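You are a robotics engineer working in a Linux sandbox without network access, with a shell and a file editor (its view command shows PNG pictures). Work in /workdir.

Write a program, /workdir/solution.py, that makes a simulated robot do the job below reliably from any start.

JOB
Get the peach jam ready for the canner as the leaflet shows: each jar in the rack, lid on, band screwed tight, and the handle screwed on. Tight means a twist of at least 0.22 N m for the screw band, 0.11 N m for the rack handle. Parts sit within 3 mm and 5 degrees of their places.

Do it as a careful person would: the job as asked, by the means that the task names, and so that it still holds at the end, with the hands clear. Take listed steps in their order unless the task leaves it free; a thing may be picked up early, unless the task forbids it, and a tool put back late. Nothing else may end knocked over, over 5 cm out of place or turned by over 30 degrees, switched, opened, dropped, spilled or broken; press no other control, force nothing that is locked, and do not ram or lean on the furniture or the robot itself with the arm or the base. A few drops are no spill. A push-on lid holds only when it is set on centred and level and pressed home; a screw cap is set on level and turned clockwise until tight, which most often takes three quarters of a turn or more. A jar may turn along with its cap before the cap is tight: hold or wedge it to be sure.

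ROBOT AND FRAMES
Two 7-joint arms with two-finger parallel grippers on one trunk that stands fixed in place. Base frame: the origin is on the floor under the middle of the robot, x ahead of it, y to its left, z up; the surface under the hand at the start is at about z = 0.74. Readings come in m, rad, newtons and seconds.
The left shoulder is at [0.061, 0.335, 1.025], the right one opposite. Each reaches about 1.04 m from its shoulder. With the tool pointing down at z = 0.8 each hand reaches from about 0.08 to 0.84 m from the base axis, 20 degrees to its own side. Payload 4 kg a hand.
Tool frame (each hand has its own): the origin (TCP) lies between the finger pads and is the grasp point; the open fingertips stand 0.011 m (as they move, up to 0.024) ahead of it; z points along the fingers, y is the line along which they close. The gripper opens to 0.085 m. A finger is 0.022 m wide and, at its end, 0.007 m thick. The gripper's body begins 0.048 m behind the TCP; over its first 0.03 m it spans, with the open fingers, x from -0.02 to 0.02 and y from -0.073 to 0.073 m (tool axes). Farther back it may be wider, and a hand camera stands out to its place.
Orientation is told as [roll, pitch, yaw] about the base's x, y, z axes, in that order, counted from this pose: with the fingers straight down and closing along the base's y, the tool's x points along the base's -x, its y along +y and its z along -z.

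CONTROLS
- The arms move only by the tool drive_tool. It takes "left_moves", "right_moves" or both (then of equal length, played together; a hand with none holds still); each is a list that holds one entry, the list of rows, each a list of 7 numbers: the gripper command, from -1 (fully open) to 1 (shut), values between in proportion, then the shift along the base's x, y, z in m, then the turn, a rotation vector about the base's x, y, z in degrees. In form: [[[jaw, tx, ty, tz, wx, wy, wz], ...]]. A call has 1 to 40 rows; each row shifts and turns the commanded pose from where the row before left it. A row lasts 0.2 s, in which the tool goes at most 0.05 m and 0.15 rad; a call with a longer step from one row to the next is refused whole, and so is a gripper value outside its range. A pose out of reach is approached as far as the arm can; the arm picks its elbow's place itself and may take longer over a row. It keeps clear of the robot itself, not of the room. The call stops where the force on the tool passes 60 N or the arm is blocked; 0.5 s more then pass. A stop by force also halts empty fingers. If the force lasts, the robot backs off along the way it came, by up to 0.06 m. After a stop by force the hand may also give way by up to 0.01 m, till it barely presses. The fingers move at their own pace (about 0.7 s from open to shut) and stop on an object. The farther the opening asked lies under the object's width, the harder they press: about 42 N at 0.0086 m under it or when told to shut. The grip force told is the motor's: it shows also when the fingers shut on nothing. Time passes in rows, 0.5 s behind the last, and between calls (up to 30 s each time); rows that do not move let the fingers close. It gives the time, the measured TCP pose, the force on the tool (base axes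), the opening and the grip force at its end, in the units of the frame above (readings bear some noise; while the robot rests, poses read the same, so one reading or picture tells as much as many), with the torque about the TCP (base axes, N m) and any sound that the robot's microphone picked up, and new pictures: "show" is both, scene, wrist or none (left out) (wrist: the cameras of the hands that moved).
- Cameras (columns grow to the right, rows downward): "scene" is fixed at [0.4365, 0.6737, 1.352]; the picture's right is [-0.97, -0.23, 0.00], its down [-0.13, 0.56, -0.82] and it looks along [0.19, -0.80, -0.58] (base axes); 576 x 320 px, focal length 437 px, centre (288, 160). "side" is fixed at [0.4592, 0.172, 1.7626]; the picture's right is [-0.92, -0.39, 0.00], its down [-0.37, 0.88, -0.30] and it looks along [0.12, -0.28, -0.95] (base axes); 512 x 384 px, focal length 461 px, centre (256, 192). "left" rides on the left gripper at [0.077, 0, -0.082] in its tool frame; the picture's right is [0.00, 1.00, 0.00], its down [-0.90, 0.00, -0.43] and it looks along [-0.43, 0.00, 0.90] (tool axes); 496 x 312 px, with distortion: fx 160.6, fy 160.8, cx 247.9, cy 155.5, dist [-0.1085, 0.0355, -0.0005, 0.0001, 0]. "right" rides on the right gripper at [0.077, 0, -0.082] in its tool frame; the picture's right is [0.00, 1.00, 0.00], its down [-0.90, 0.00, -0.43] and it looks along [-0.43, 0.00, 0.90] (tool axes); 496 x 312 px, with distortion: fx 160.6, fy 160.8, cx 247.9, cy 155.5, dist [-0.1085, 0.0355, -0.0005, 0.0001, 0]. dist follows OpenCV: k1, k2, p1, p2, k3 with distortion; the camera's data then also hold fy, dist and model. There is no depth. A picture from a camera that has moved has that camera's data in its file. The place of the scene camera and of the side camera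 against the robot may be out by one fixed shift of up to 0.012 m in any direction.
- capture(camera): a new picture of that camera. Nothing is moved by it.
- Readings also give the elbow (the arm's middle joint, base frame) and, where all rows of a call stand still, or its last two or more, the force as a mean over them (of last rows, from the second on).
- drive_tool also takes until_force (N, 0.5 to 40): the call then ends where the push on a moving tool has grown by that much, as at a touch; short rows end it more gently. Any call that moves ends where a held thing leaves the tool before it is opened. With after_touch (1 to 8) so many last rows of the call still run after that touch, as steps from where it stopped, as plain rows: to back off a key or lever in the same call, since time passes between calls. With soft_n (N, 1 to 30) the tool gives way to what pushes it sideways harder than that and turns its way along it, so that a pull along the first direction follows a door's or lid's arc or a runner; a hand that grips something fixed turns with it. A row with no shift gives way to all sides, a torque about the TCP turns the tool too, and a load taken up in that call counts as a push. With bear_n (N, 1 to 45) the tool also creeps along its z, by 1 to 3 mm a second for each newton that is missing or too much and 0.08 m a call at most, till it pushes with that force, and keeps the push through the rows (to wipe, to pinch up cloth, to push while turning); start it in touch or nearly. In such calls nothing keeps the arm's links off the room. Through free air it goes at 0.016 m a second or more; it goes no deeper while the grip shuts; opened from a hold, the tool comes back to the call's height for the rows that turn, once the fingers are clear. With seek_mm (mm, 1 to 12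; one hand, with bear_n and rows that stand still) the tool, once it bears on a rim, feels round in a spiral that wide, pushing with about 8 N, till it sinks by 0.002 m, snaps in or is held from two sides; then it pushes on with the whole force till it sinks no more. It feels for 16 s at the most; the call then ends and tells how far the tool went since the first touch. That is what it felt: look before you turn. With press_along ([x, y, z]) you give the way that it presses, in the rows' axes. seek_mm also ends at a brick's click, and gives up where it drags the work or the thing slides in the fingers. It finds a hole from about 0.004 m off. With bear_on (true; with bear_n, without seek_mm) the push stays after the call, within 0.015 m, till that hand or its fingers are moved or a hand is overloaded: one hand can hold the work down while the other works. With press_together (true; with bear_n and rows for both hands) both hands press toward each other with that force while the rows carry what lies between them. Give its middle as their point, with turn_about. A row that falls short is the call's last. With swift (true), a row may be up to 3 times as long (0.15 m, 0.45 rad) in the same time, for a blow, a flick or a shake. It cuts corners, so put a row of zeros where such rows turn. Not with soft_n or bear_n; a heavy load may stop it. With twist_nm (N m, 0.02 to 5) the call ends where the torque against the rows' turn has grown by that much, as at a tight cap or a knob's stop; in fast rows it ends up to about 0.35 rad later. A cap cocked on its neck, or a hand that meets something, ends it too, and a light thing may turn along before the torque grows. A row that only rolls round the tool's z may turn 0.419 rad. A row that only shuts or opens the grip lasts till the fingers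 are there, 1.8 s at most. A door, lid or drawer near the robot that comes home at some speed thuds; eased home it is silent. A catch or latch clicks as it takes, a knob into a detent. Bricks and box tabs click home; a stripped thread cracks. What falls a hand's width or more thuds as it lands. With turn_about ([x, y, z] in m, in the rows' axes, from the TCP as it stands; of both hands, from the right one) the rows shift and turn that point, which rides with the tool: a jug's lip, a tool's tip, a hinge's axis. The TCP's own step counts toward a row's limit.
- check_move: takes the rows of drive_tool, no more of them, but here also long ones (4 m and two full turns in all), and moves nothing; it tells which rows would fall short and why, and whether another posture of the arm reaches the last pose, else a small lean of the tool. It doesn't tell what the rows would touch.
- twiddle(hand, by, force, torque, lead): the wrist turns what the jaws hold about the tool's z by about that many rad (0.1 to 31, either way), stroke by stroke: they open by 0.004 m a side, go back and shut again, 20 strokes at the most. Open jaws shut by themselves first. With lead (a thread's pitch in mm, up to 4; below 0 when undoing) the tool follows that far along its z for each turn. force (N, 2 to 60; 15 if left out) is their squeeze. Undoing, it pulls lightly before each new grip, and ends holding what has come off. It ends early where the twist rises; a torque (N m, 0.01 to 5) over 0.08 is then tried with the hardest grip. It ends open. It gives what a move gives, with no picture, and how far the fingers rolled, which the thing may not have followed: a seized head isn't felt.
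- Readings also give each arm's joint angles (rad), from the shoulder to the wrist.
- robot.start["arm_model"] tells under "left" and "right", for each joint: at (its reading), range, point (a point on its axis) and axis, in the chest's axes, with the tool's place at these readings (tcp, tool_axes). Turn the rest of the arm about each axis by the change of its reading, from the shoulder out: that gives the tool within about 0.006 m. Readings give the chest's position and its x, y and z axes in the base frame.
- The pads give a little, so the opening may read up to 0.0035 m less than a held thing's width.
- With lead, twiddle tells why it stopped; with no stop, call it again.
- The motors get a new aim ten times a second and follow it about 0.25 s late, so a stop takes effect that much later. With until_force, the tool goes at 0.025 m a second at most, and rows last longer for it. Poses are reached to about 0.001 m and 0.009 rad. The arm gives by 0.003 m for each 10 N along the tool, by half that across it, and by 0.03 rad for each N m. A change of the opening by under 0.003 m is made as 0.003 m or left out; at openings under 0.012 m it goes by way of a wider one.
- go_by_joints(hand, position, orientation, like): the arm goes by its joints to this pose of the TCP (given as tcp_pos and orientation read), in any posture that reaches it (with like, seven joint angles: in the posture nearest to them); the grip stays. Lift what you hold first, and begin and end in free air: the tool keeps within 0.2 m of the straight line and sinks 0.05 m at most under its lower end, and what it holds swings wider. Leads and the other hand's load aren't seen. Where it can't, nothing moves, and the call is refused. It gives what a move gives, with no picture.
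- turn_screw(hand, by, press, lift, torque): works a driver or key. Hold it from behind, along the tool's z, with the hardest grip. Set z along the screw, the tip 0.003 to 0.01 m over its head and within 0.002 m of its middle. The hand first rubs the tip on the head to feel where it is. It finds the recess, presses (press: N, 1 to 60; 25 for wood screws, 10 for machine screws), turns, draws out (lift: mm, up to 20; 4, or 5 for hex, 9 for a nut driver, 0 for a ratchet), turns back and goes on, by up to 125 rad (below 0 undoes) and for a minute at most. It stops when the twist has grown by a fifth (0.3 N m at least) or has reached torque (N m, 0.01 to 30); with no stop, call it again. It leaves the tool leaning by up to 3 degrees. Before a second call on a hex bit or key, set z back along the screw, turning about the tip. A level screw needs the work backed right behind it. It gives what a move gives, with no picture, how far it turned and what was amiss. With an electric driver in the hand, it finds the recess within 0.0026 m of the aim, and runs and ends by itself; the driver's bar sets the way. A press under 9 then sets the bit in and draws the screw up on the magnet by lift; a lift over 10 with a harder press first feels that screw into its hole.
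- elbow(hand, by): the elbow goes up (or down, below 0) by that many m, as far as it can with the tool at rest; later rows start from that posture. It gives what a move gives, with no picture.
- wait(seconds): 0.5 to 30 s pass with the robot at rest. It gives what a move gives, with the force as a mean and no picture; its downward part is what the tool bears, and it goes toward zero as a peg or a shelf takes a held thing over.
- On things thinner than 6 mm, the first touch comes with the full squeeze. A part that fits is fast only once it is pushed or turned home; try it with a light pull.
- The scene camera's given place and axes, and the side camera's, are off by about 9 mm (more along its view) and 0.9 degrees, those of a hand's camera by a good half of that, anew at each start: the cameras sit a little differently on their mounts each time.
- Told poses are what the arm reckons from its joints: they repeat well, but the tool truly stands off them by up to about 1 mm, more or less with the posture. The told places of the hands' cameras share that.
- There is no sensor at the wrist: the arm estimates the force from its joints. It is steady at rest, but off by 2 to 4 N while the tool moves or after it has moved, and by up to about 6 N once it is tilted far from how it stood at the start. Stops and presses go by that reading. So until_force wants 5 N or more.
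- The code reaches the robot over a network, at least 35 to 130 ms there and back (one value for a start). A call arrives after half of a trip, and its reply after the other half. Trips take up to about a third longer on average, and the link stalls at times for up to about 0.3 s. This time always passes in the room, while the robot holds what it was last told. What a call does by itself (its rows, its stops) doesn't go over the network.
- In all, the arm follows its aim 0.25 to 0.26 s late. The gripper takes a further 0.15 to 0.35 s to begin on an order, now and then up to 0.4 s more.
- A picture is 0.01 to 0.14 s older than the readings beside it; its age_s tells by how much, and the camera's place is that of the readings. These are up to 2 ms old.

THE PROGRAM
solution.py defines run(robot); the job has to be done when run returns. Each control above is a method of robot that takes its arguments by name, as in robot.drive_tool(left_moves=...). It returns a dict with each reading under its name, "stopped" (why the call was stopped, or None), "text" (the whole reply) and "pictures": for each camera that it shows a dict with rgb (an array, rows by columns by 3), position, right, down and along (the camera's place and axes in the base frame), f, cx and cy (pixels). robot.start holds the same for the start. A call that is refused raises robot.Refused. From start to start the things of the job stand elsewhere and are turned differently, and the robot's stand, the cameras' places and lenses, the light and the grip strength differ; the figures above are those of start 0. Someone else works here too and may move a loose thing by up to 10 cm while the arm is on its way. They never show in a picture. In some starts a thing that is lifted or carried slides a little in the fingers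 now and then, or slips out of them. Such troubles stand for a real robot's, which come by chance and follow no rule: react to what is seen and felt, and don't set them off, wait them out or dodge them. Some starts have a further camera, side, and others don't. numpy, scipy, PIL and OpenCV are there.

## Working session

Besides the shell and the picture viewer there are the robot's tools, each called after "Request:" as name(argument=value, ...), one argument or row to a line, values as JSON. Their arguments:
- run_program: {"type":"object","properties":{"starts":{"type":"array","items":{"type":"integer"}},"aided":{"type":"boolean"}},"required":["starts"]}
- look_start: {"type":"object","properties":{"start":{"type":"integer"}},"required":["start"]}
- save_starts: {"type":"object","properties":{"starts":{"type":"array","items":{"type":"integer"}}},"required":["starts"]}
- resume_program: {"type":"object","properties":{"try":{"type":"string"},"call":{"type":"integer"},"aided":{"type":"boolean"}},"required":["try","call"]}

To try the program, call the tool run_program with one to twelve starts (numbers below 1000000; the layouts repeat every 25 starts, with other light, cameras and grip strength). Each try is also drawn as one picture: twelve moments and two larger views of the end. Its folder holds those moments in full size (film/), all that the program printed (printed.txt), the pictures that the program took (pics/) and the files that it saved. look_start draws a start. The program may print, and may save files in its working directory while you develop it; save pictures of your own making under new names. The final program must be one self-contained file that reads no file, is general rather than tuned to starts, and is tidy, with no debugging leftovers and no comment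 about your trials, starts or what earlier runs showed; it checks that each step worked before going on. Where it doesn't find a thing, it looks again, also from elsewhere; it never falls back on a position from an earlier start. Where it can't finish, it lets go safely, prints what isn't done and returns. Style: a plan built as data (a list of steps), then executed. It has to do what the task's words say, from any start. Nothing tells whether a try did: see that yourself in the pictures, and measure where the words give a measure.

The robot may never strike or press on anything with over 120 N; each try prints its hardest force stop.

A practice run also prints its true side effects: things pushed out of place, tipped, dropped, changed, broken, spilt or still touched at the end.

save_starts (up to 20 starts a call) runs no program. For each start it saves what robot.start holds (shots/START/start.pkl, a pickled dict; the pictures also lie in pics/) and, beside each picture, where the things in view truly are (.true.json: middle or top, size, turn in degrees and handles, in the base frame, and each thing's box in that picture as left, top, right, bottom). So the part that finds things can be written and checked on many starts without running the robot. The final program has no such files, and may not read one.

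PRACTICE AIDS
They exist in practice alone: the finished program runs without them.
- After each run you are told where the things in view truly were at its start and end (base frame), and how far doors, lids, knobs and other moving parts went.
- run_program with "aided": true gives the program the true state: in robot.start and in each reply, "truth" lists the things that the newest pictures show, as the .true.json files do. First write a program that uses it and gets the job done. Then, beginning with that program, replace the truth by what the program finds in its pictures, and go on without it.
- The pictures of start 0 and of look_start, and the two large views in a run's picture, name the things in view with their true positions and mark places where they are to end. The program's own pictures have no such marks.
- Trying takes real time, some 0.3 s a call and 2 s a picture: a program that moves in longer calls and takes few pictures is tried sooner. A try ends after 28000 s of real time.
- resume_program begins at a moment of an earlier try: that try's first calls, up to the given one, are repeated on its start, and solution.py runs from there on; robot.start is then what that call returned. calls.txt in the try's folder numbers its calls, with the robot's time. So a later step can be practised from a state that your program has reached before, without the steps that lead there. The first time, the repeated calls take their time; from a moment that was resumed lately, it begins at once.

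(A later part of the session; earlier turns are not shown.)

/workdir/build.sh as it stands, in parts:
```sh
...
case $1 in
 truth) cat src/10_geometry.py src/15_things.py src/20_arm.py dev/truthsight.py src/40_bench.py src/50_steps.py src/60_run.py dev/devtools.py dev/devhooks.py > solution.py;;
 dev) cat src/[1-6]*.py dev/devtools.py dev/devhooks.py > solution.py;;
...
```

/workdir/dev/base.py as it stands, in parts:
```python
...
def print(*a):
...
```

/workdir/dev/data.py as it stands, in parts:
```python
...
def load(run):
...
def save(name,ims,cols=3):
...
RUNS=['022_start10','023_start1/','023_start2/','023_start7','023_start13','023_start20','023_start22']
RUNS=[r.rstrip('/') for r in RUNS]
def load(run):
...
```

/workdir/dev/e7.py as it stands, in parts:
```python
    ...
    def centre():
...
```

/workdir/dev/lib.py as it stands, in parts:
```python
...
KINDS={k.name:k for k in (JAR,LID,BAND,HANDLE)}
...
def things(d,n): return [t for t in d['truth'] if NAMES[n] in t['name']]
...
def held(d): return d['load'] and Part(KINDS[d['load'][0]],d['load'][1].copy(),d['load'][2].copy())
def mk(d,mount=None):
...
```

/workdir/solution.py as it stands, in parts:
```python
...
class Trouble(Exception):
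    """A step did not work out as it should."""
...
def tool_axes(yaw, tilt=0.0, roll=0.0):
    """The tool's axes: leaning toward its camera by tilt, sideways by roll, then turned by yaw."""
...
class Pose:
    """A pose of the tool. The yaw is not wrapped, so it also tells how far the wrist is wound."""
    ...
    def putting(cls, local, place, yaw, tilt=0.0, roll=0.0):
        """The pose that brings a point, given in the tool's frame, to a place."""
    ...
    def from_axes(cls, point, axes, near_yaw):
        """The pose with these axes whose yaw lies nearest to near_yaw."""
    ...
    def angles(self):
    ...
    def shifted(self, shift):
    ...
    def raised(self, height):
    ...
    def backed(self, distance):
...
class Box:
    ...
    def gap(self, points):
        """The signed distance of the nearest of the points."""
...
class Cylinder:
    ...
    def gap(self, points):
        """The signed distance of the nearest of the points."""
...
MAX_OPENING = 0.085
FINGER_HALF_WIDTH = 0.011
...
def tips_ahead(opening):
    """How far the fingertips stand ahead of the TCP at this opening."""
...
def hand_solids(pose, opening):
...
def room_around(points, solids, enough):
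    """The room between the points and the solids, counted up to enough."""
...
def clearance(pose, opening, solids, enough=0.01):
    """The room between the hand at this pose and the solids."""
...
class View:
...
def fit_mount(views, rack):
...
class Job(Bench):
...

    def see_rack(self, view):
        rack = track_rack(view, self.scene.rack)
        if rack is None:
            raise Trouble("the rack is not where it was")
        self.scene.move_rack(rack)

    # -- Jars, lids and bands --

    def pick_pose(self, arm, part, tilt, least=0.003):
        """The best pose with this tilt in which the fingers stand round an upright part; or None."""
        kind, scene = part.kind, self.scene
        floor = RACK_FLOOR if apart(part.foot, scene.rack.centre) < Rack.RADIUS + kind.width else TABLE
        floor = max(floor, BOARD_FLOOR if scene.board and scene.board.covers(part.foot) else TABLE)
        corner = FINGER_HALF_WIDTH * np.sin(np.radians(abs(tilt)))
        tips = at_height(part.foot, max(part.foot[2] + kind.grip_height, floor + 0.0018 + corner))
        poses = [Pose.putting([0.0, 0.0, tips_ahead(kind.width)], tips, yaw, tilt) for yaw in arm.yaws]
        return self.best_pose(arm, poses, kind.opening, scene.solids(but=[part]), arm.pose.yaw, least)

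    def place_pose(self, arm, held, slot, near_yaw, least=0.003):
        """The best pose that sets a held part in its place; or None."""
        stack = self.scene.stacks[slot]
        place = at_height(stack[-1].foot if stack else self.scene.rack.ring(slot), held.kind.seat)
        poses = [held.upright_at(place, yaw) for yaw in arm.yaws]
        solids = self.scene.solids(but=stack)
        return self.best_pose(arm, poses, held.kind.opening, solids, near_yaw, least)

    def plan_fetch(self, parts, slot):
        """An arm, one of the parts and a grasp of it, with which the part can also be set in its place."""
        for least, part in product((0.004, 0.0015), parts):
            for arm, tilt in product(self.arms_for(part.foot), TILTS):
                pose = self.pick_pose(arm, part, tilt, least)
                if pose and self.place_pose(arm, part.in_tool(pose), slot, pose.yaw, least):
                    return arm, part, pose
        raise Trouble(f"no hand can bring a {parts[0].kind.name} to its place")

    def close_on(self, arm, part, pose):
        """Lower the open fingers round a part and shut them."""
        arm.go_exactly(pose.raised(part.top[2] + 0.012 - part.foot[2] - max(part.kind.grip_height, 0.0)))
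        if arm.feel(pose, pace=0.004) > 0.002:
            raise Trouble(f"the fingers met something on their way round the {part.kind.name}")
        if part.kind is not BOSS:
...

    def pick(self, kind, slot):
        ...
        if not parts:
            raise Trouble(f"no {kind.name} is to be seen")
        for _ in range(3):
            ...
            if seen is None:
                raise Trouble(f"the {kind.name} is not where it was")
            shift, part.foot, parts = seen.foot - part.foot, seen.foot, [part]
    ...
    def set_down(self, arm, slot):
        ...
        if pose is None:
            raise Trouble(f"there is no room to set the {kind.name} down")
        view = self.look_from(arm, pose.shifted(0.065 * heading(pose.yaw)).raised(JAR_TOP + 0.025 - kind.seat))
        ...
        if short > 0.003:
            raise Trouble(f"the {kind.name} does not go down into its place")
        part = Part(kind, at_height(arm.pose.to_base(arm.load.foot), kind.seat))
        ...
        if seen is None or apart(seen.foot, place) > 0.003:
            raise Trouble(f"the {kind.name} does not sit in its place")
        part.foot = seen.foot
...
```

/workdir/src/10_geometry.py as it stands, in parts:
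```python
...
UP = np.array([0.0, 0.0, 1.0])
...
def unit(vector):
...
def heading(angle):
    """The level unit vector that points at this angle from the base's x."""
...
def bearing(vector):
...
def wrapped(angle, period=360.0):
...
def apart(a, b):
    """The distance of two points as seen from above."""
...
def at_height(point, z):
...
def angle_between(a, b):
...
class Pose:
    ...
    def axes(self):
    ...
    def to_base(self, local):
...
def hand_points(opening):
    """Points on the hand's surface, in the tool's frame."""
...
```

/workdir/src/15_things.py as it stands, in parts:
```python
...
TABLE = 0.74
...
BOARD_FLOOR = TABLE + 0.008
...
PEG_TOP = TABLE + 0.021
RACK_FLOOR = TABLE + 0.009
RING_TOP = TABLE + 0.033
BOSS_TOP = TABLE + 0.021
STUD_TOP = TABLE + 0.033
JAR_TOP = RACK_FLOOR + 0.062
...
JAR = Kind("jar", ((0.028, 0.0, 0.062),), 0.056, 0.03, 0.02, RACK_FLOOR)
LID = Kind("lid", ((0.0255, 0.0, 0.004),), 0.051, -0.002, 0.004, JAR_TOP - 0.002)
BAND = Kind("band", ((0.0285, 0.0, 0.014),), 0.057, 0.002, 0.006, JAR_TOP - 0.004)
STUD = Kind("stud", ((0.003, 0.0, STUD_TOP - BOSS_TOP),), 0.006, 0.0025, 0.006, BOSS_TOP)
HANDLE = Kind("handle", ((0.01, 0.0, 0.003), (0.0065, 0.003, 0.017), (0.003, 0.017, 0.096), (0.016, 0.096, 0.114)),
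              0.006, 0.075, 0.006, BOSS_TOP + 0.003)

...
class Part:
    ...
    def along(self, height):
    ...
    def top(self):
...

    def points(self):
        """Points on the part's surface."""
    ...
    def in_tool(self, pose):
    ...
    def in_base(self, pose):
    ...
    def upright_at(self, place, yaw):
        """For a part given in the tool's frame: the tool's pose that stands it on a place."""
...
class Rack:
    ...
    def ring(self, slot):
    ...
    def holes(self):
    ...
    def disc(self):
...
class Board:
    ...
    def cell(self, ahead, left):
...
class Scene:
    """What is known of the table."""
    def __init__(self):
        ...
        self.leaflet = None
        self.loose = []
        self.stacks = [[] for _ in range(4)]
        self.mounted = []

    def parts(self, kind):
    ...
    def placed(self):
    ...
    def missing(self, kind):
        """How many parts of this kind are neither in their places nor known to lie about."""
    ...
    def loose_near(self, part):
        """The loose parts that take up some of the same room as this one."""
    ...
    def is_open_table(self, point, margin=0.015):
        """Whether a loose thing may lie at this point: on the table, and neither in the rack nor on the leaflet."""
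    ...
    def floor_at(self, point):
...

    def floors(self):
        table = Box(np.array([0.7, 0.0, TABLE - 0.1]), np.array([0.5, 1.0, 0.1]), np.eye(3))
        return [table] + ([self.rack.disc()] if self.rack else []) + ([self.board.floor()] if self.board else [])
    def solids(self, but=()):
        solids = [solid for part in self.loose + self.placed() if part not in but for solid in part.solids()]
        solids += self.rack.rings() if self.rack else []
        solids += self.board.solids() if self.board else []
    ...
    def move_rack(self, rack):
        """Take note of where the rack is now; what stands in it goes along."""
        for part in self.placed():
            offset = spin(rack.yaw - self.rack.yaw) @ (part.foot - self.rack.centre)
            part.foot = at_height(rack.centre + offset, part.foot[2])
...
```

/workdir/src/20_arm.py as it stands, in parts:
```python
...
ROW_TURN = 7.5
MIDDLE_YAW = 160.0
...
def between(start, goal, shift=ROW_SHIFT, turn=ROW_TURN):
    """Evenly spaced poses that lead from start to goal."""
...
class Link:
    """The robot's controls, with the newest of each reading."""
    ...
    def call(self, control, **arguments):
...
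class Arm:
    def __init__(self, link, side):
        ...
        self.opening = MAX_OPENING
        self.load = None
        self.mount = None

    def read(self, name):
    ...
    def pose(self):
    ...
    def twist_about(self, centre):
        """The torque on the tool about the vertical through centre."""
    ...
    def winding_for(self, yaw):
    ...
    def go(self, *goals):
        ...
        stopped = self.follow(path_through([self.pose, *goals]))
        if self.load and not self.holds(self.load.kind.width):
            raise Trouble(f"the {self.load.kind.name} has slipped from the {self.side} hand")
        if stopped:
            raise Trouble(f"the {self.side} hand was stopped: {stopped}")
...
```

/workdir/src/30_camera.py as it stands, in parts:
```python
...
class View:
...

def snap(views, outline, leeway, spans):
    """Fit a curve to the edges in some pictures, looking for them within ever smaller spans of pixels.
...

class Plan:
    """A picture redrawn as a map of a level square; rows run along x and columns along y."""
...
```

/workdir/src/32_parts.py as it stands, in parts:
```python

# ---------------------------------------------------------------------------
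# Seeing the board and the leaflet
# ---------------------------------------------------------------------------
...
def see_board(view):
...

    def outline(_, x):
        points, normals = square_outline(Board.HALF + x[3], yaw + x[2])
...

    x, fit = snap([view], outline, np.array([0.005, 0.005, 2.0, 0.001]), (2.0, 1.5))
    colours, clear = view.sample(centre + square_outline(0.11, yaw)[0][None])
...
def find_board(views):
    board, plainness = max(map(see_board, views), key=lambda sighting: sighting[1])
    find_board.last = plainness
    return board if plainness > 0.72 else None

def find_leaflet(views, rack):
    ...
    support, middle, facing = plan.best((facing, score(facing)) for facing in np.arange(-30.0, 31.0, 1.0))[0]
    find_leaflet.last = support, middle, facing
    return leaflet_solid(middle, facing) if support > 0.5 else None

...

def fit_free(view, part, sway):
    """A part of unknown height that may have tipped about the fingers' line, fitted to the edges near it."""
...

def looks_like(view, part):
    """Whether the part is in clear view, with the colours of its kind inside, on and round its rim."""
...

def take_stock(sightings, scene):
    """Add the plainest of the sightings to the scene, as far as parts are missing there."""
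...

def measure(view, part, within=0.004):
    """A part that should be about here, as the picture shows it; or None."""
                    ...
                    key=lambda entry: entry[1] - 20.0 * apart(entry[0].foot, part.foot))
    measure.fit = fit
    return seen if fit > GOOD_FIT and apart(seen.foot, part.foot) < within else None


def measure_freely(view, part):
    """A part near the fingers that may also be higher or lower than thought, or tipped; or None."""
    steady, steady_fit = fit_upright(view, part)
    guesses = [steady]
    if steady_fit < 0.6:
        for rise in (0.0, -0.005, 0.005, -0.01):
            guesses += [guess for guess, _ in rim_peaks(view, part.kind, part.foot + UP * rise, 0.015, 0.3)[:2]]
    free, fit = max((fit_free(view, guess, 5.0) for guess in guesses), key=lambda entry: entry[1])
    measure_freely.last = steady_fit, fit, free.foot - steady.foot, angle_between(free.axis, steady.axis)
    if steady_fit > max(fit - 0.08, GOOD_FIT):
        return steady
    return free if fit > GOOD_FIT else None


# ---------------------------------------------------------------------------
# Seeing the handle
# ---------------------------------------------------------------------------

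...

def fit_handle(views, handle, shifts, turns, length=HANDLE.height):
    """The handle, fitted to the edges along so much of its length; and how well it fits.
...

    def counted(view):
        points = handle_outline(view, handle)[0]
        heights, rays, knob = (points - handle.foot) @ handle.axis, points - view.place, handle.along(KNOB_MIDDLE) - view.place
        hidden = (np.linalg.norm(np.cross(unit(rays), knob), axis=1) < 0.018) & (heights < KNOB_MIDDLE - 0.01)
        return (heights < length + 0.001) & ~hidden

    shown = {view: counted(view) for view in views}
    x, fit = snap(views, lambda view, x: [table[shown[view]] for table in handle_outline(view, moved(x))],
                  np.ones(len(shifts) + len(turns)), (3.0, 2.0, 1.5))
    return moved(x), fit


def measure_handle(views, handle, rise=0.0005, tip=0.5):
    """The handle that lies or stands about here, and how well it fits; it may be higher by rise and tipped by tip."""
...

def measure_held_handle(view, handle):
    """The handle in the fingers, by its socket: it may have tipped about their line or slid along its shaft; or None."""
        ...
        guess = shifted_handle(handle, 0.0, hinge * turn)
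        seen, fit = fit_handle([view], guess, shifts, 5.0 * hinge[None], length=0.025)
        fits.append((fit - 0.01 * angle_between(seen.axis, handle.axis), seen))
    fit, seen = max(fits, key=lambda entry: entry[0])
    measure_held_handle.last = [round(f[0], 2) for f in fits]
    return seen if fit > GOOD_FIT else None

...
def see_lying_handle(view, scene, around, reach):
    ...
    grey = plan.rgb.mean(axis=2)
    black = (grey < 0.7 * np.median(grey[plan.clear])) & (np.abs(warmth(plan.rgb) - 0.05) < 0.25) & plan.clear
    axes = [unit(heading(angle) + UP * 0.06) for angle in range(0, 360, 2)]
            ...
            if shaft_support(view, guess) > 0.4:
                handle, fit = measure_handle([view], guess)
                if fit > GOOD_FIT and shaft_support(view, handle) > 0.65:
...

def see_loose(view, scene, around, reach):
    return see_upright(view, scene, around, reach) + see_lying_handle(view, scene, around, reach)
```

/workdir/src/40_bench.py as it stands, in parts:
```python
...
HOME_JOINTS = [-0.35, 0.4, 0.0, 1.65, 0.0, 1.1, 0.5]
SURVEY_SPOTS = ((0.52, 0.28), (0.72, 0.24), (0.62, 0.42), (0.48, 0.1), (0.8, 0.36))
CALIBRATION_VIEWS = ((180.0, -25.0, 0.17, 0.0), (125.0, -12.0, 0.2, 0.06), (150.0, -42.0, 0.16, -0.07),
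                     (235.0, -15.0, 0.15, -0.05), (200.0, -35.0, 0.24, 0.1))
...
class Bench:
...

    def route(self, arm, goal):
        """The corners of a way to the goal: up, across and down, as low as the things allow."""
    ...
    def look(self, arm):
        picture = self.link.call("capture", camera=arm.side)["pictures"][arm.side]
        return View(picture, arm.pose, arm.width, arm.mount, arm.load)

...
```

```bash
cd /workdir && python3 - <<'E'
import re
s=open('src/32_parts.py').read()
a=s.index('def fit_free(');b=s.index('def looks_like(')
s=s[:a]+'''def fit_free(view, part):
    """A part between the fingers that may have slid or tipped there, fitted to the edges near it."""
    def moved(x):
        axis = Rotation.from_rotvec(view.pose.axes[:, 1] * x[3], degrees=True).apply(part.axis)
        return Part(part.kind, part.top + view.pose.axes @ x[:3] - axis * part.kind.height, axis)

    leeway = np.array([0.005, 0.001, 0.005, 4.0])
    x, fit = snap([view], lambda _, x: rim_outline(view, moved(x)), leeway, (2.0, 1.5, 1.2))
    return moved(x), fit


'''+s[b:]
a=s.index('def measure_freely(');b=s.index('# ---------------------------------------------------------------------------\n# Seeing the handle')
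s=s[:a]+'''def measure_freely(view, part):
    """A part between the fingers that may also be higher or lower than thought, or tipped; or None."""
    steady, steady_fit = fit_upright(view, part)
    guesses = [steady]
    if steady_fit < 0.65:
        for rise in (0.0, -0.004, 0.004, -0.008, -0.012):
            guesses += [guess for guess, _ in rim_peaks(view, part.kind, part.foot + UP * rise, 0.015, 0.3)
                        if abs((guess.foot - part.foot) @ view.pose.axes[:, 1]) < 0.003][:2]
    free, fit = max((fit_free(view, guess) for guess in guesses),
                    key=lambda entry: entry[1] - 10.0 * np.linalg.norm(entry[0].top - part.top))
    measure_freely.last = steady_fit, fit, free.foot - steady.foot, angle_between(free.axis, steady.axis)
    if steady_fit > max(fit - 0.12, GOOD_FIT):
        return steady
    return free if fit > GOOD_FIT else None


'''+s[b:]
open('src/32_parts.py','w').write(s)
E
cat > dev/t11.py <<'E'
from lib import *
np.set_printoptions(precision=2)
GOOD=['022_start10','023_start7','023_start13','023_start20','023_start22']
acc={}; rng=np.random.default_rng(0)
for r in GOOD:
    for d in load(r):
        if not d['load']: continue
        v=mk(d); kind=KINDS[d['load'][0]]; exp=held(d).in_base(v.pose)
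        st='off' if d['tag'].startswith('look_from') else 'low'
        for mode in ('same','z3','z6','z10','x4','tilt8'):
            if st=='off' and mode!='same': continue
            g=Part(kind,exp.foot.copy(),exp.axis.copy())
            if mode[0]=='z': g.foot+=UP*int(mode[1:])*1e-3
            if mode[0]=='x': g.foot+=heading(v.pose.yaw)*4e-3*rng.choice([-1,1])
            if mode[0]=='t':
                R=Rotation.from_rotvec(v.pose.axes[:,1]*8*rng.choice([-1,1]),degrees=True); c=exp.along(kind.grip_height+0.005)
                g=Part(kind,c+R.apply(exp.foot-c),R.apply(exp.axis))
            seen=measure_freely(v,g); L=measure_freely.last
            e=[(seen.foot-exp.foot)@heading(v.pose.yaw)*1e3,(seen.foot-exp.foot)@heading(v.pose.yaw+90)*1e3,(seen.foot-exp.foot)[2]*1e3,angle_between(seen.axis,exp.axis)] if seen else [np.nan]*4
            acc.setdefault((kind.name,st,mode),[]).append([*e,L[0],L[1]])
for k,a in sorted(acc.items()):
    a=np.array(a); print(k,len(a),'none',np.isnan(a[:,0]).sum(),'mean',np.nanmean(a,0),'rms',np.sqrt(np.nanmean(a[:,:4]**2,0)),'max',np.nanmax(np.abs(a[:,:4]),0))
E
cd dev && time python3 t11.py
```

```text
('band', 'low', 'same') 18 none 0 mean [-0.07  0.12  0.    0.    0.78  0.79] rms [0.63 0.29 0.   0.  ] max [1.05 0.57 0.   0.  ]
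('band', 'low', 'tilt8') 18 none 0 mean [-0.45  0.1   0.55  1.93  0.54  0.79] rms [0.94 0.33 0.86 3.04] max [2.18 0.58 1.62 8.  ]
('band', 'low', 'x4') 18 none 0 mean [-0.65  0.09  0.81  1.51  0.35  0.79] rms [1.03 0.31 1.14 1.97] max [2.21 0.57 2.17 3.99]
('band', 'low', 'z10') 18 none 0 mean [-1.14  0.12  1.58  1.8   0.28  0.79] rms [2.23 0.31 2.84 2.77] max [7.43 0.57 9.92 9.05]
('band', 'low', 'z3') 18 none 0 mean [-1.05  0.09  2.04  0.41  0.6   0.79] rms [1.23 0.27 2.33 0.75] max [2.18 0.55 3.   2.44]
('band', 'low', 'z6') 18 none 0 mean [-0.64  0.12  0.83  1.36  0.34  0.79] rms [1.04 0.31 0.98 1.83] max [2.19 0.57 1.74 3.85]
('band', 'off', 'same') 18 none 0 mean [-0.16  0.11  0.    0.    0.82  0.82] rms [0.7  0.31 0.   0.  ] max [1.29 0.75 0.   0.  ]
('jar', 'low', 'same') 20 none 0 mean [-0.    0.53  0.02  0.02  0.7   0.74] rms [0.68 0.63 0.1  0.08] max [1.48 1.3  0.44 0.34]
('jar', 'low', 'tilt8') 20 none 0 mean [-0.16  0.55  0.39  2.39  0.53  0.75] rms [2.48 0.65 1.61 3.65] max [6.27 1.32 5.95 8.  ]
('jar', 'low', 'x4') 20 none 0 mean [-0.84  0.57  0.54  1.25  0.35  0.74] rms [2.32 0.69 1.57 1.86] max [7.05 1.33 5.23 5.4 ]
('jar', 'low', 'z10') 20 none 0 mean [-1.    0.56  0.86  1.    0.33  0.74] rms [2.46 0.67 1.98 1.42] max [7.09 1.39 5.27 3.91]
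('jar', 'low', 'z3') 20 none 0 mean [-0.88  0.53  0.71  1.26  0.41  0.75] rms [2.17 0.65 1.75 1.89] max [6.94 1.4  5.18 5.41]
('jar', 'low', 'z6') 20 none 0 mean [-1.    0.56  0.86  1.    0.28  0.74] rms [2.46 0.67 1.98 1.42] max [7.09 1.39 5.27 3.91]
('jar', 'off', 'same') 20 none 0 mean [-0.19  0.52  0.21  0.13  0.7   0.73] rms [1.12 0.63 0.68 0.45] max [2.95 1.23 2.46 1.91]
('lid', 'low', 'same') 20 none 0 mean [ 0.06  0.09 -0.1   0.35  0.71  0.77] rms [0.81 0.52 0.5  1.05] max [1.71 1.81 1.84 4.27]
('lid', 'low', 'tilt8') 20 none 0 mean [-0.08  0.07  0.17  1.15  0.48  0.78] rms [0.85 0.51 0.72 1.48] max [1.53 1.87 1.59 4.  ]
('lid', 'low', 'x4') 20 none 0 mean [-0.34  0.06  0.46  1.    0.41  0.78] rms [1.03 0.5  0.87 1.37] max [2.33 1.87 2.29 3.92]
('lid', 'low', 'z10') 20 none 0 mean [-0.36  0.06  0.49  1.07  0.32  0.78] rms [1.05 0.5  0.97 1.44] max [2.75 1.87 2.85 3.86]
('lid', 'low', 'z3') 20 none 0 mean [-0.71  0.09  1.27  0.87  0.54  0.78] rms [1.02 0.5  1.88 1.31] max [1.98 1.85 3.   3.97]
('lid', 'low', 'z6') 20 none 0 mean [-0.37  0.07  0.51  1.05  0.34  0.78] rms [1.04 0.51 0.99 1.43] max [2.75 1.87 2.85 3.86]
('lid', 'off', 'same') 20 none 0 mean [ 0.04  0.01 -0.03  0.01  0.77  0.78] rms [0.8  0.26 0.15 0.05] max [1.9  0.47 0.69 0.24]
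real	2m19.919s
user	2m13.959s
sys	0m4.908s
```

```bash
cd /workdir && python3 - <<'E'
import re
def sub(path, old, new, count=1):
    s=open(path).read(); assert old in s, (path, old); open(path,'w').write(s.replace(old,new,count))
sub('src/20_arm.py','        self.load = None\n        self.mount = None\n','        self.mount = np.zeros(6)\n        self.load = None\n        self.taken_at = None\n')
sub('src/15_things.py','0.006, 0.075, 0.006, BOSS_TOP + 0.003)','0.006, 0.066, 0.006, BOSS_TOP + 0.003)')
sub('src/15_things.py','''    def floors(self):
''','''    def is_unusual(self, part):
        """Whether this is a lid off the board's pegs, or a handle that stands off its pin."""
        if part.kind is HANDLE:
            return part.lean < 20.0 and not (self.board and apart(part.foot, self.board.cell(1, -1)) < 0.015)
        return part.kind is LID and part.foot[2] < PEG_TOP

    def floors(self):
''')
sub('src/15_things.py','''        self.loose = []
        self.stacks''','''        self.loose = []
        self.strays = []
        self.stacks''')
sub('src/15_things.py','''        solids = [solid for part in self.loose + self.placed() if part not in but for solid in part.solids()]
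''','''        parts = self.loose + self.strays + self.placed()
        solids = [solid for part in parts if part not in but for solid in part.solids()]
''')
s=open('src/32_parts.py').read()
a=s.index('def take_stock(');b=s.index('def measure(')
s=s[:a]+'''def take_stock(sightings, scene, least):
    """Fill the scene with the most credible of the sightings, as far as parts are missing there."""
    def credit(part, plainness):
        agreeing = sum(other.kind is part.kind and np.linalg.norm(other.top - part.top) < 0.008
                       for other, _ in sightings if other is not part)
        return plainness + 0.1 * min(agreeing, 2) - 0.12 * scene.is_unusual(part)

    scene.strays = []
    scene.loose = [part for part in scene.loose if apart(part.foot, scene.rack.centre) < Rack.RADIUS]
    for part, plainness in sorted(sightings, key=lambda sighting: -credit(*sighting)):
        if credit(part, plainness) > least and scene.missing(part.kind) > 0 and not scene.loose_near(part):
            scene.loose.append(part)


'''+s[b:]
s=s.replace("    find_board.last = plainness\n","").replace("    find_leaflet.last = support, middle, facing\n","")
a=s.index('def measure_handle(');b=s.index('def measure_held_handle(')
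s=s[:a]+'''def measure_lying_handle(view, handle, scene):
    """The handle that lies about here with each end on what is under it, and how well it fits."""
    for _ in range(2):
        socket, knob = [view.onto(end, scene.floor_at(end) + radius)
                        for end, radius in ((handle.foot, 0.01), (handle.along(KNOB_MIDDLE), 0.016))]
        axis = unit(knob - socket)
        handle, fit = fit_handle(view, Part(HANDLE, knob - axis * KNOB_MIDDLE, axis),
                                 np.diag([0.005, 0.005, 0.0002]), np.diag([0.2, 0.2, 3.0]))
    return handle, fit


'''+s[b:]
s=s.replace("def fit_handle(views, handle","def fit_handle(view, handle").replace("fit_handle([view], guess","fit_handle(view, guess").replace("handle, fit = measure_handle([view], guess)","handle, fit = measure_lying_handle(view, guess, scene)")
a=s.index('    def counted(view):');b=s.index('def measure_lying_handle(')
s=s[:a]+'''    points = handle_outline(view, handle)[0]
    heights = (points - handle.foot) @ handle.axis
    off_knob = np.linalg.norm(np.cross(unit(points - view.place), handle.along(KNOB_MIDDLE) - view.place), axis=1)
    shown = (heights < length + 0.001) & ((off_knob > 0.018) | (heights > KNOB_MIDDLE - 0.01))
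    x, fit = snap(view, lambda x: [table[shown] for table in handle_outline(view, moved(x))],
                  np.ones(len(shifts) + len(turns)), (3.0, 2.0, 1.5))
    return moved(x), fit


'''+s[b:]
s=s.replace("def outline(_, x):","def outline(x):").replace("snap([view], outline","snap(view, outline").replace("snap([view], lambda _, x:","snap(view, lambda x:")
open('src/32_parts.py','w').write(s)
s=open('src/30_camera.py').read()
a=s.index('def snap(');b=s.index('class Plan:')
s=s[:a]+'''def snap(view, outline, leeway, spans):
    """Fit a curve to the edges in a picture, looking for them within ever smaller spans of pixels.

    outline(x) gives the curve's points and tangents; leeway tells how far from zero each x is
    expected. Tells the best x, and the share of the curve in view that then lies on an edge.
    """
    def misses(x):
        return ((view.project(outline(x)[0]) - edges) * normals).sum(axis=1)

    def costs(x):
        miss = misses(x)
        return np.concatenate([np.sqrt(weights * np.log1p((miss / 0.5) ** 2)) * np.sign(miss), x / leeway])

    x = np.zeros(len(leeway))
    for span in spans:
        edges, normals, plain = view.edges_near(*outline(x), span)
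        weights = np.nan_to_num(plain)
        x = least_squares(costs, x, x_scale=leeway, ftol=1e-4).x
    in_view = max(np.isfinite(plain).sum(), 0.4 * len(plain))
    return x, float((weights * (np.abs(misses(x)) < 0.6)).sum() / in_view)


'''+s[b:]
open('src/30_camera.py','w').write(s)
E
cat > dev/t12.py <<'E'
from lib import *
exec(open('/workdir/src/40_bench.py').read())
np.set_printoptions(precision=1)
for c in CALIBRATION_VIEWS: 
    p=looking_at(np.array([0,0,RACK_FLOOR]),*c); P=p.to_base(hand_points(0.085)); print(c,p.point*1e3,'lowest',P[:,2].min().round(3),'reach below .82',np.hypot(*P[P[:,2]<0.82][:,:2].T).max(initial=0).round(3))
for r in RUNS:
    D=load(r); H=[d for d in D if 'handle_looks' in d['tag']]
    sc=Scene(); T=things(D[0],'rack')[0]; sc.rack=Rack(at_height(T['centre'],RACK_FLOOR),wrapped(T['yaw'],90))
    S=[d for d in D if 'survey' in d['tag']][:4]; V=[mk(d) for d in S]
    sc.leaflet=find_leaflet(V,sc.rack); sc.board=find_board(V)
    A=sum([see_loose(v,sc,v.middle(TABLE),0.32) for v in V],[]); take_stock(A,sc,0.7)
    print(r,[sc.missing(k) for k in (JAR,LID,BAND,HANDLE)])
    if not H or not sc.parts(HANDLE): continue
    h=sc.parts(HANDLE)[0]; T=things(H[0],'handle')[0]
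    print('   survey',(h.along(0.057)-T['centre'])*1e3,round(h.lean,1),T['tilt'],round(bearing(h.axis),1))
    for d in H:
        v=mk(d)
        if h.lean<20: g=measure(v,h,0.012); print('   ',g and (g.along(0.057)-T['centre'])*1e3,measure.fit)
        else:
            for g,f in see_lying_handle(v,sc,h.along(KNOB_MIDDLE),0.04): print('   ',d['i'],np.array(d['pose'][1:]),(g.along(0.057)-T['centre'])*1e3,round(g.lean,1),round(bearing(g.axis),1),round(f,2))
E
cd dev && time python3 t12.py
```

```text
(180.0, -25.0, 0.17, 0.0) [-53.9   0.  812.8] lowest 0.799 reach below .82 0.085
(125.0, -12.0, 0.2, 0.06) [ 31.3  60.  852.4] lowest 0.84 reach below .82 0.0
(150.0, -42.0, 0.16, -0.07) [-93.3 -27.  784.6] lowest 0.769 reach below .82 0.194
(235.0, -15.0, 0.15, -0.05) [ 14.8 -66.1 801.5] lowest 0.788 reach below .82 0.118
(200.0, -35.0, 0.24, 0.1) [-105.4   68.1  871.5] lowest 0.856 reach below .82 0.0
022_start10 [0, 0, 0, 0]
023_start1 [1, 0, 0, 1]
023_start2 [0, 0, 0, 0]
   survey [ 2.1 -1.5 -0.3] 82.5 82 149.6
    16 [-124.9  -20.5    0.4] [ 0.9 -1.2 -0.4] 82.4 148.7 0.98
    16 [-124.9  -20.5    0.4] [-0.6 -0.3 -0.8] 82.2 148.7 0.93
    17 [-234.8  -19.7   -0.4] [ 1.2 -1.  -0.2] 82.6 148.9 0.96
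023_start7 [1, 0, 0, 0]
   survey [ 0.6  0.1 -0.4] 82.4 83 -135.9
    15 [-179.9  -24.9   -0.1] [ 0.9 -0.5 -0.3] 82.5 -135.6 0.86
    16 [-125.   -20.    -0.3] [-0.5 -0.9 -0.9] 82.1 -136.3 0.89
    17 [-235.   -20.3    0.5] [ 0.5 -1.  -0.6] 82.3 -136.4 0.78
023_start13 [0, 0, 0, 0]
   survey [ 2.8  2.8 -0.1] 91.0 92 56.8
    15 [-180.2  -25.2   -0.1] [ 0.6 -0.   0. ] 91.0 58.0 0.85
    16 [-124.9  -19.9   -0.1] [0.8 0.2 0.1] 91.1 56.9 0.88
    17 [-234.7  -20.2    0.1] [ 1.6  2.2 -0.1] 91.2 56.1 0.9
023_start20 [0, 0, 0, 0]
   survey [-1.2  2.6 -0.3] 82.5 83 -41.5
    15 [-180.1  -25.1    0. ] [ 2.3 -0.  -0.4] 82.4 -40.4 0.81
023_start22 [0, 1, 0, 0]
   survey [ 0.  -0.7 -0.8] 86.7 87 4.5
    15 [-179.6  -25.4   -0.2] [-1.1 -1.  -0.8] 86.8 5.5 0.95
    16 [-125.2  -20.     0.4] [-1.5 -1.2 -1. ] 86.7 5.4 0.95
real	0m59.787s
user	0m56.599s
sys	0m2.204s
```

```bash
cd /workdir && sed -i 's/(150.0, -42.0, 0.16, -0.07)/(150.0, -40.0, 0.22, -0.07)/; s/(235.0, -15.0, 0.15, -0.05)/(235.0, -15.0, 0.15, -0.03)/' src/40_bench.py && cat > dev/t13.py <<'E'
from lib import *
np.set_printoptions(precision=1)
ims=[]
for r in ['023_start1','023_start2','023_start20','023_start22']:
    D=load(r); H=[d for d in D if 'handle_looks' in d['tag']]
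    sc=Scene(); T=things(D[0],'rack')[0]; sc.rack=Rack(at_height(T['centre'],RACK_FLOOR),wrapped(T['yaw'],90))
    S=[d for d in D if 'survey' in d['tag']][:4]; V=[mk(d) for d in S]
    sc.leaflet=find_leaflet(V,sc.rack); sc.board=find_board(V)
    A=sum([see_loose(v,sc,v.middle(TABLE),0.32) for v in V],[]); take_stock(A,sc,0.55)
    print(r,[(p.kind.name[0],round(q,2)) for p,q in A if q<0.75])
    h=sc.parts(HANDLE)[0]; T=things(H[0],'handle')[0]
    for d in H:
        v=mk(d); ims.append(v.rgb[:,90:410])
        if h.lean<20: g=measure(v,h,0.012); print('   ',g and (g.along(0.057)-T['centre'])*1e3,measure.fit,[(p.kind.name[0],round(q,2)) for p,q in see_upright(v,sc,h.foot,0.05)])
        else:
            g,f=measure_lying_handle(v,h,sc); print('   ',d['i'],(g.along(0.057)-T['centre'])*1e3,round(g.lean,1),round(bearing(g.axis),1),round(f,2),round(shaft_support(v,g),2))
save('a',ims,3)
E
cd dev && python3 t13.py
```

```text
023_start1 [('l', 0.71), ('l', 0.64), ('l', 0.73), ('l', 0.74), ('l', 0.66), ('h', 0.64)]
    [0.2 0.  0. ] 0.9111800723605685 [('h', 0.89)]
    [0.4 0.  0. ] 0.8698003556993272 []
    [-0.1  0.1  0. ] 0.8275691668192545 [('h', 0.84)]
023_start2 [('j', 0.58), ('j', 0.69), ('l', 0.74), ('l', 0.68), ('l', 0.71), ('b', 0.68), ('l', 0.74), ('l', 0.7), ('b', 0.67)]
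    15 [ 1.1 -1.4 -0.3] 82.5 148.7 0.66 1.0
    16 [ 0.9 -1.2 -0.4] 82.4 148.7 0.68 1.0
    17 [ 1.2 -1.  -0.2] 82.6 149.0 0.64 1.0
023_start20 [('l', 0.75), ('l', 0.71), ('l', 0.68), ('l', 0.68), ('l', 0.69), ('b', 0.65)]
    15 [ 0.1  1.8 -0.5] 82.3 -40.2 0.51 1.0
    16 [-0.8  1.3 -0.4] 82.3 -40.1 0.56 1.0
    17 [-0.2  1.8 -0.4] 82.3 -41.1 0.39 1.0
023_start22 [('j', 0.74), ('j', 0.67), ('j', 0.72), ('b', 0.63), ('l', 0.7), ('l', 0.68), ('l', 0.71), ('l', 0.67), ('b', 0.72), ('l', 0.64), ('l', 0.69), ('l', 0.65), ('b', 0.7)]
    15 [-1.1 -1.  -0.8] 86.8 5.5 0.64 1.0
    16 [-1.6 -1.2 -1. ] 86.7 5.4 0.67 0.95
    17 [-1.3 -0.7 -1. ] 86.8 5.6 0.62 1.0
```

View /workdir/v/a.png

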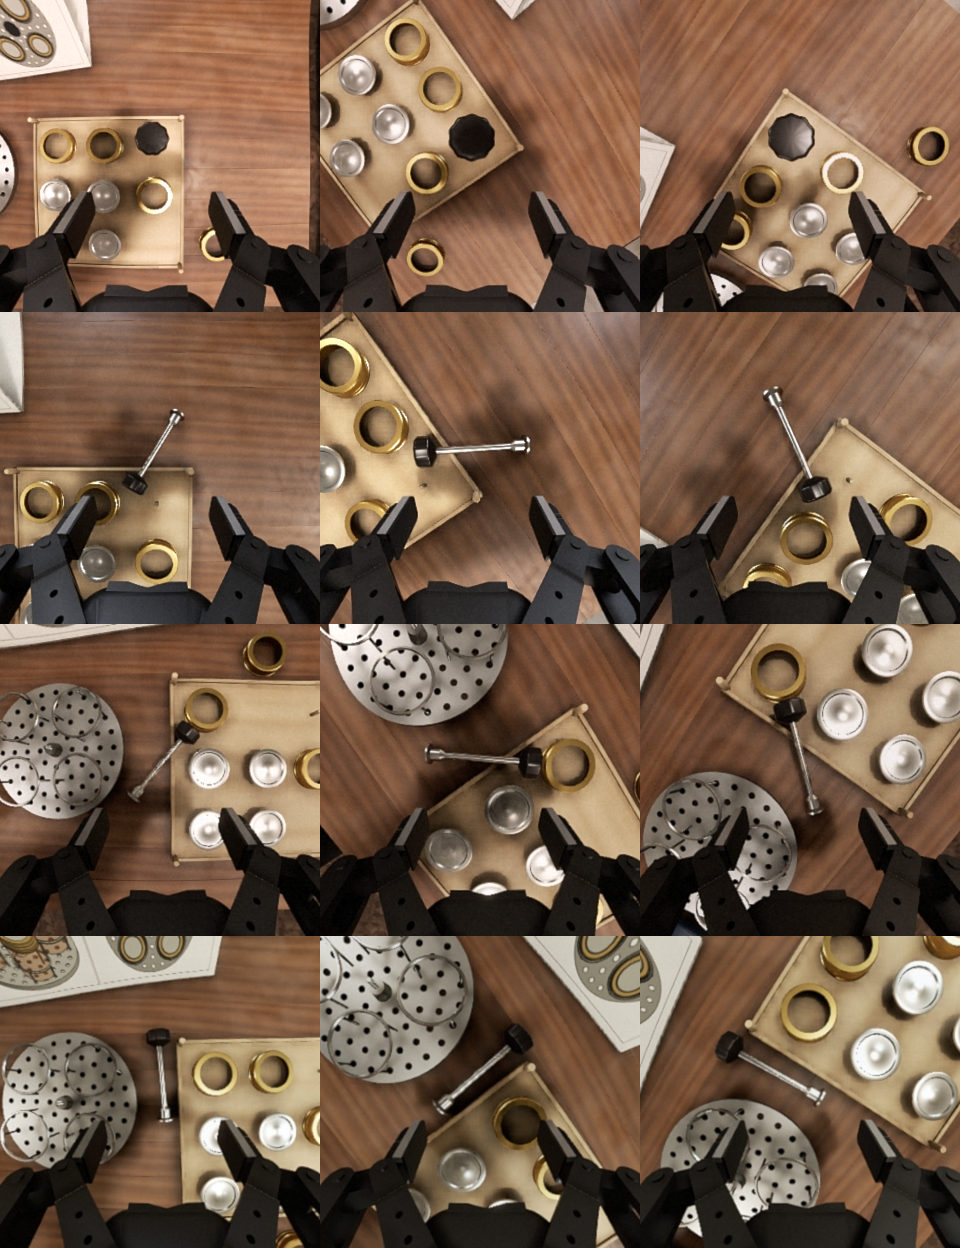

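```bash
cd /workdir && python3 - <<'E'
def sub(path, old, new, count=1):
    s=open(path).read(); assert old in s, (path, old); open(path,'w').write(s.replace(old,new,count))
sub('src/32_parts.py','grey < 0.7 * np.median(grey[plan.clear])','grey < 0.9 * np.median(grey[plan.clear])')
sub('src/32_parts.py','''def see_loose(''','''def locate_handle(view, handle, scene):
    """The loose handle that should be about here, as a close picture shows it; or None."""
    if handle.lean < 20.0:
        return measure(view, handle, within=0.012)
    seen, fit = measure_lying_handle(view, handle, scene)
    sightings = see_lying_handle(view, scene, handle.along(KNOB_MIDDLE), 0.05)
    if fit > 0.35 and shaft_support(view, seen) > 0.8:
        sightings.append((seen, fit + 0.3 * shaft_support(view, seen)))
    return max(sightings, key=lambda sighting: sighting[1])[0] if sightings else None


def see_loose(''')
sub('src/32_parts.py',"    measure.fit = fit\n","")
sub('src/32_parts.py',"    measure_freely.last = steady_fit, fit, free.foot - steady.foot, angle_between(free.axis, steady.axis)\n","")
sub('src/32_parts.py',"    measure_held_handle.last = [round(f[0], 2) for f in fits]\n","")
sub('src/40_bench.py',"return View(picture, arm.pose, arm.width, arm.mount, arm.load)","return View(picture, arm.pose, arm.width, arm.mount)")
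sub('src/40_bench.py',"SURVEY_SPOTS = ((0.52, 0.28), (0.72, 0.24), (0.62, 0.42), (0.48, 0.1), (0.8, 0.36))\n","RACK_SPOTS = ((0.62, 0.08), (0.7, 0.16), (0.52, 0.04))\nSURVEY_SPOTS = ((0.52, 0.28), (0.72, 0.24), (0.62, 0.42), (0.48, 0.1), (0.8, 0.36), (0.66, 0.08), (0.48, 0.46))\n")
s=open('src/40_bench.py').read()
s+='''
    def see_rack(self, view):
        rack = track_rack(view, self.scene.rack)
        if rack is None:
            raise Trouble("the rack is not where it was")
        self.scene.move_rack(rack)

    def find_rack(self):
        known = self.scene.rack
        for spot, arm in product(RACK_SPOTS, (self.left, self.right)):
            view = self.overview(arm, spot)
            rack = track_rack(view, known) if known else find_rack(view, view.middle(RACK_FLOOR), 0.25)
            if rack:
                return self.scene.move_rack(rack)
        raise Trouble("the rack is not to be seen")

    def calibrate(self, arm):
        """Learn how the hand's camera sits on its mount, from pictures of the rack's holes."""
        self.use(arm).opening = MAX_OPENING
        views = [self.look_from(arm, looking_at(self.scene.rack.centre, yaw * arm.sign, tilt, distance, aside))
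                 for yaw, tilt, distance, aside in CALIBRATION_VIEWS]
        arm.mount, rack = fit_mount(views, self.scene.rack)
        self.scene.move_rack(rack)

    def survey(self):
        """Look the table over from above, and from more places for as long as parts are missing."""
        scene, arms = self.scene, self.arms_at_hand()
        views = [self.overview(arm, spot) for arm in arms for spot in SURVEY_SPOTS[:2]]
        scene.leaflet = scene.leaflet or find_leaflet(views, scene.rack)
        scene.board = find_board(views) or scene.board
        sightings = [sighting for view in views for sighting in see_loose(view, scene, view.middle(TABLE), 0.32)]
        for spot in SURVEY_SPOTS[2:]:
            take_stock(sightings, scene, least=0.7)
            if not any(scene.missing(kind) for kind in (JAR, LID, BAND, HANDLE)):
                return
            for arm in self.arms_at_hand():
                view = self.overview(arm, spot)
                scene.board = scene.board or find_board([view])
                sightings += see_loose(view, scene, view.middle(TABLE), 0.32)
        take_stock(sightings, scene, least=0.58)

    def note_neighbours(self, view, part):
        """Bring the places of the parts round this one up to date, and take note of any that are new here."""
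        scene = self.scene
        for seen, plainness in see_loose(view, scene, part.foot, 0.11):
            known = scene.loose_near(seen)
            if plainness > 0.72 and not known:
                scene.strays.append(seen)
            elif plainness > 0.72 and known != [part] and len(known) == 1 and known[0].kind is seen.kind:
                known[0].foot, known[0].axis = seen.foot, seen.axis
'''
s=s.replace('''    def route(self''','''    def arms_at_hand(self):
        """Both arms, first the one that is out over the table."""
        return sorted((self.left, self.right), key=lambda arm: -apart(arm.pose.point, arm.home.point))

    def route(self''')
open('src/40_bench.py','w').write(s)
sub('src/15_things.py','''        for part in self.placed():
            offset''','''        for part in self.placed():
            offset''')
E
cat > src/50_steps.py <<'E'


# ---------------------------------------------------------------------------
# Bringing jars, lids and bands to their places
# ---------------------------------------------------------------------------

LAYERS = (JAR, LID, BAND)
TILTS = (0.0, -9.0, -17.0, -24.0, -30.0, -36.0)
EASY_REACH = 0.63
RACK_PULL = 0.04
LIFT = 0.035


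def corner_drop(tilt):
    """How far a fingertip's lower corner hangs under its middle."""
    return FINGER_HALF_WIDTH * np.sin(np.radians(abs(tilt)))


def grasp_of(part, yaw, tilt, floor=TABLE):
    """The pose in which the fingers take an upright part by its sides."""
    tips = max(part.foot[2] + part.kind.grip_height, floor + 0.0015 + corner_drop(tilt))
    return Pose.putting([0.0, 0.0, tips_ahead(part.kind.width)], at_height(part.foot, tips), yaw, tilt)


class Stacking(Bench):

    def pick_pose(self, arm, part, tilt, least):
        """The best pose with this tilt in which the fingers stand round an upright part; or None."""
        scene = self.scene
        poses = [grasp_of(part, yaw, tilt, scene.floor_at(part.foot)) for yaw in arm.yaws]
        under = [stack[-1] for stack in scene.stacks if stack and apart(stack[-1].foot, part.foot) < 0.015]
        return self.best_pose(arm, poses, part.kind.opening, scene.solids(but=[part, *under]), arm.pose.yaw, least)

    def seat_of(self, kind, slot):
        stack = self.scene.stacks[slot]
        return at_height(stack[-1].foot if stack else self.scene.rack.ring(slot), kind.seat)

    def place_pose(self, arm, held, slot, near_yaw, least):
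        """The best pose that sets a held part in its place; or None."""
        poses = [held.upright_at(self.seat_of(held.kind, slot), yaw) for yaw in arm.yaws]
        solids = self.scene.solids(but=self.scene.stacks[slot])
        return self.best_pose(arm, poses, held.kind.opening, solids, near_yaw, least)

    def plan_fetch(self, parts, slot):
        """An arm, one of the parts and a grasp of it, with which the part can also be set in its place."""
        for least, part in product((0.004, 0.0015), parts):
            for arm, tilt in product(self.arms_for(part.foot), TILTS):
                pose = self.pick_pose(arm, part, tilt, least)
                if pose and self.place_pose(arm, part.in_tool(pose), slot, pose.yaw, least):
                    return arm, part, pose
        raise Trouble(f"no hand can bring a {parts[0].kind.name} to its place")

    @staticmethod
    def reach_round(arm, part, start, pose):
        """Bring the open fingers round a part, from start to pose."""
        arm.go_exactly(start)
        if arm.feel(pose, pace=0.004) > 0.002:
            raise Trouble(f"the fingers met something on their way round the {part.kind.name}")

    @staticmethod
    def close_on(arm, kind, firmly=False):
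        arm.grip(0.0 if firmly else kind.width - kind.squeeze)
        if not arm.holds(kind.width):
            raise Trouble(f"the fingers did not close on the {kind.name}")

    def take(self, arm, part):
        """Shut the fingers on a loose part and lift it."""
        self.close_on(arm, part.kind)
        arm.taken_at, arm.load = arm.pose, part.in_tool(arm.pose)
        arm.load.foot[1] = arm.load.axis[1] = 0.0
        self.scene.loose.remove(part)
        arm.go(arm.pose.raised(LIFT))

    def draw_rack(self):
        """Draw a far rack a little nearer by its stud, so that both hands get round it."""
        scene = self.scene
        pull = np.array([-min(scene.rack.centre[0] - EASY_REACH, RACK_PULL), 0.0, 0.0])
        loose = np.vstack([part.points() for part in scene.loose] + [UP])
        while pull[0] < 0.0 and Rack(scene.rack.centre + pull, 0.0).disc().gap(loose) < 0.004:
            pull[0] += 0.005
        if pull[0] > -0.008:
            return
        stud = Part(STUD, at_height(scene.rack.centre, STUD.seat))
        grasps = ((arm, self.pick_pose(arm, stud, tilt, 0.002)) for arm in self.arms_for(stud.foot) for tilt in TILTS)
        arm, pose = next(((arm, pose) for arm, pose in grasps if pose), (None, None))
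        if arm is None:
            raise Trouble("no hand gets at the rack's stud")
        self.use(arm).opening = MAX_OPENING
        self.see_rack(self.look_from(arm, pose.raised(LOOK_HEIGHT)))
        pose = pose.shifted(at_height(scene.rack.centre - stud.foot, 0.0))
        arm.opening = STUD.opening
        self.reach_round(arm, stud, pose.raised(0.02), pose)
        self.close_on(arm, STUD)
        arm.follow(between(arm.pose, pose.shifted(pull), shift=0.008))
        arm.grip(STUD.opening)
        scene.move_rack(Rack(scene.rack.centre + pull, scene.rack.yaw))
        arm.go(arm.pose.raised(LOOK_HEIGHT))
        arm.grip(MAX_OPENING)
        self.see_rack(self.look(arm))

    def pick(self, kind, slot):
        """Take up a part of this kind. Tells which arm has it."""
        parts = sorted(self.scene.parts(kind), key=lambda part: (self.scene.is_open_table(part.foot), part.foot[0]))
        if not parts:
            raise Trouble(f"no {kind.name} is to be seen")
        arm, part, pose = self.plan_fetch(parts, slot)
        for _ in range(3):
            self.use(arm).opening = kind.opening
            view, looker, expected = self.look_from(arm, pose.raised(LOOK_HEIGHT)), arm, part.foot
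            seen = measure(view, part, within=0.012)
            if seen is None:
                raise Trouble(f"the {kind.name} is not where it was")
            part.foot = seen.foot
            self.note_neighbours(view, part)
            arm, part, pose = self.plan_fetch([part], slot)
            if arm is looker and apart(expected, part.foot) < 0.005:
                break
        self.use(arm).opening = kind.opening
        over = pose.raised(part.top[2] + 0.012 - part.foot[2] - max(kind.grip_height, 0.0))
        if abs(pose.yaw - arm.pose.yaw) > 15.0 or apart(pose.point, arm.pose.point) > 0.01:
            self.travel(arm, over)
        self.reach_round(arm, part, over, pose)
        seen = measure_freely(self.look(arm), part)
        if seen is None or apart(seen.foot, part.foot) > 0.006:
            raise Trouble(f"the {kind.name} is not between the fingers")
        part.foot = at_height(seen.foot, part.foot[2])
        self.take(arm, part)
        return arm

    def see_seat(self, arm, slot, pose):
        """Look past the held part at what it is to stand on."""
        stack = self.scene.stacks[slot]
        for aside, turn in ((0.065, 0.0), (0.08, 25.0), (0.08, -25.0)):
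            lookout = pose.shifted(aside * heading(pose.yaw)).raised(JAR_TOP + 0.025 - arm.load.kind.seat)
            view = self.look_from(arm, lookout.turned(turn, self.seat_of(JAR, slot)))
            view.hide([arm.load.in_base(view.pose)])
            rack = track_rack(view, self.scene.rack)
            if rack:
                self.scene.move_rack(rack)
            under = measure(view, stack[-1], within=0.006) if stack else None
            if under:
                for part in stack:
                    part.foot = at_height(under.foot, part.foot[2])
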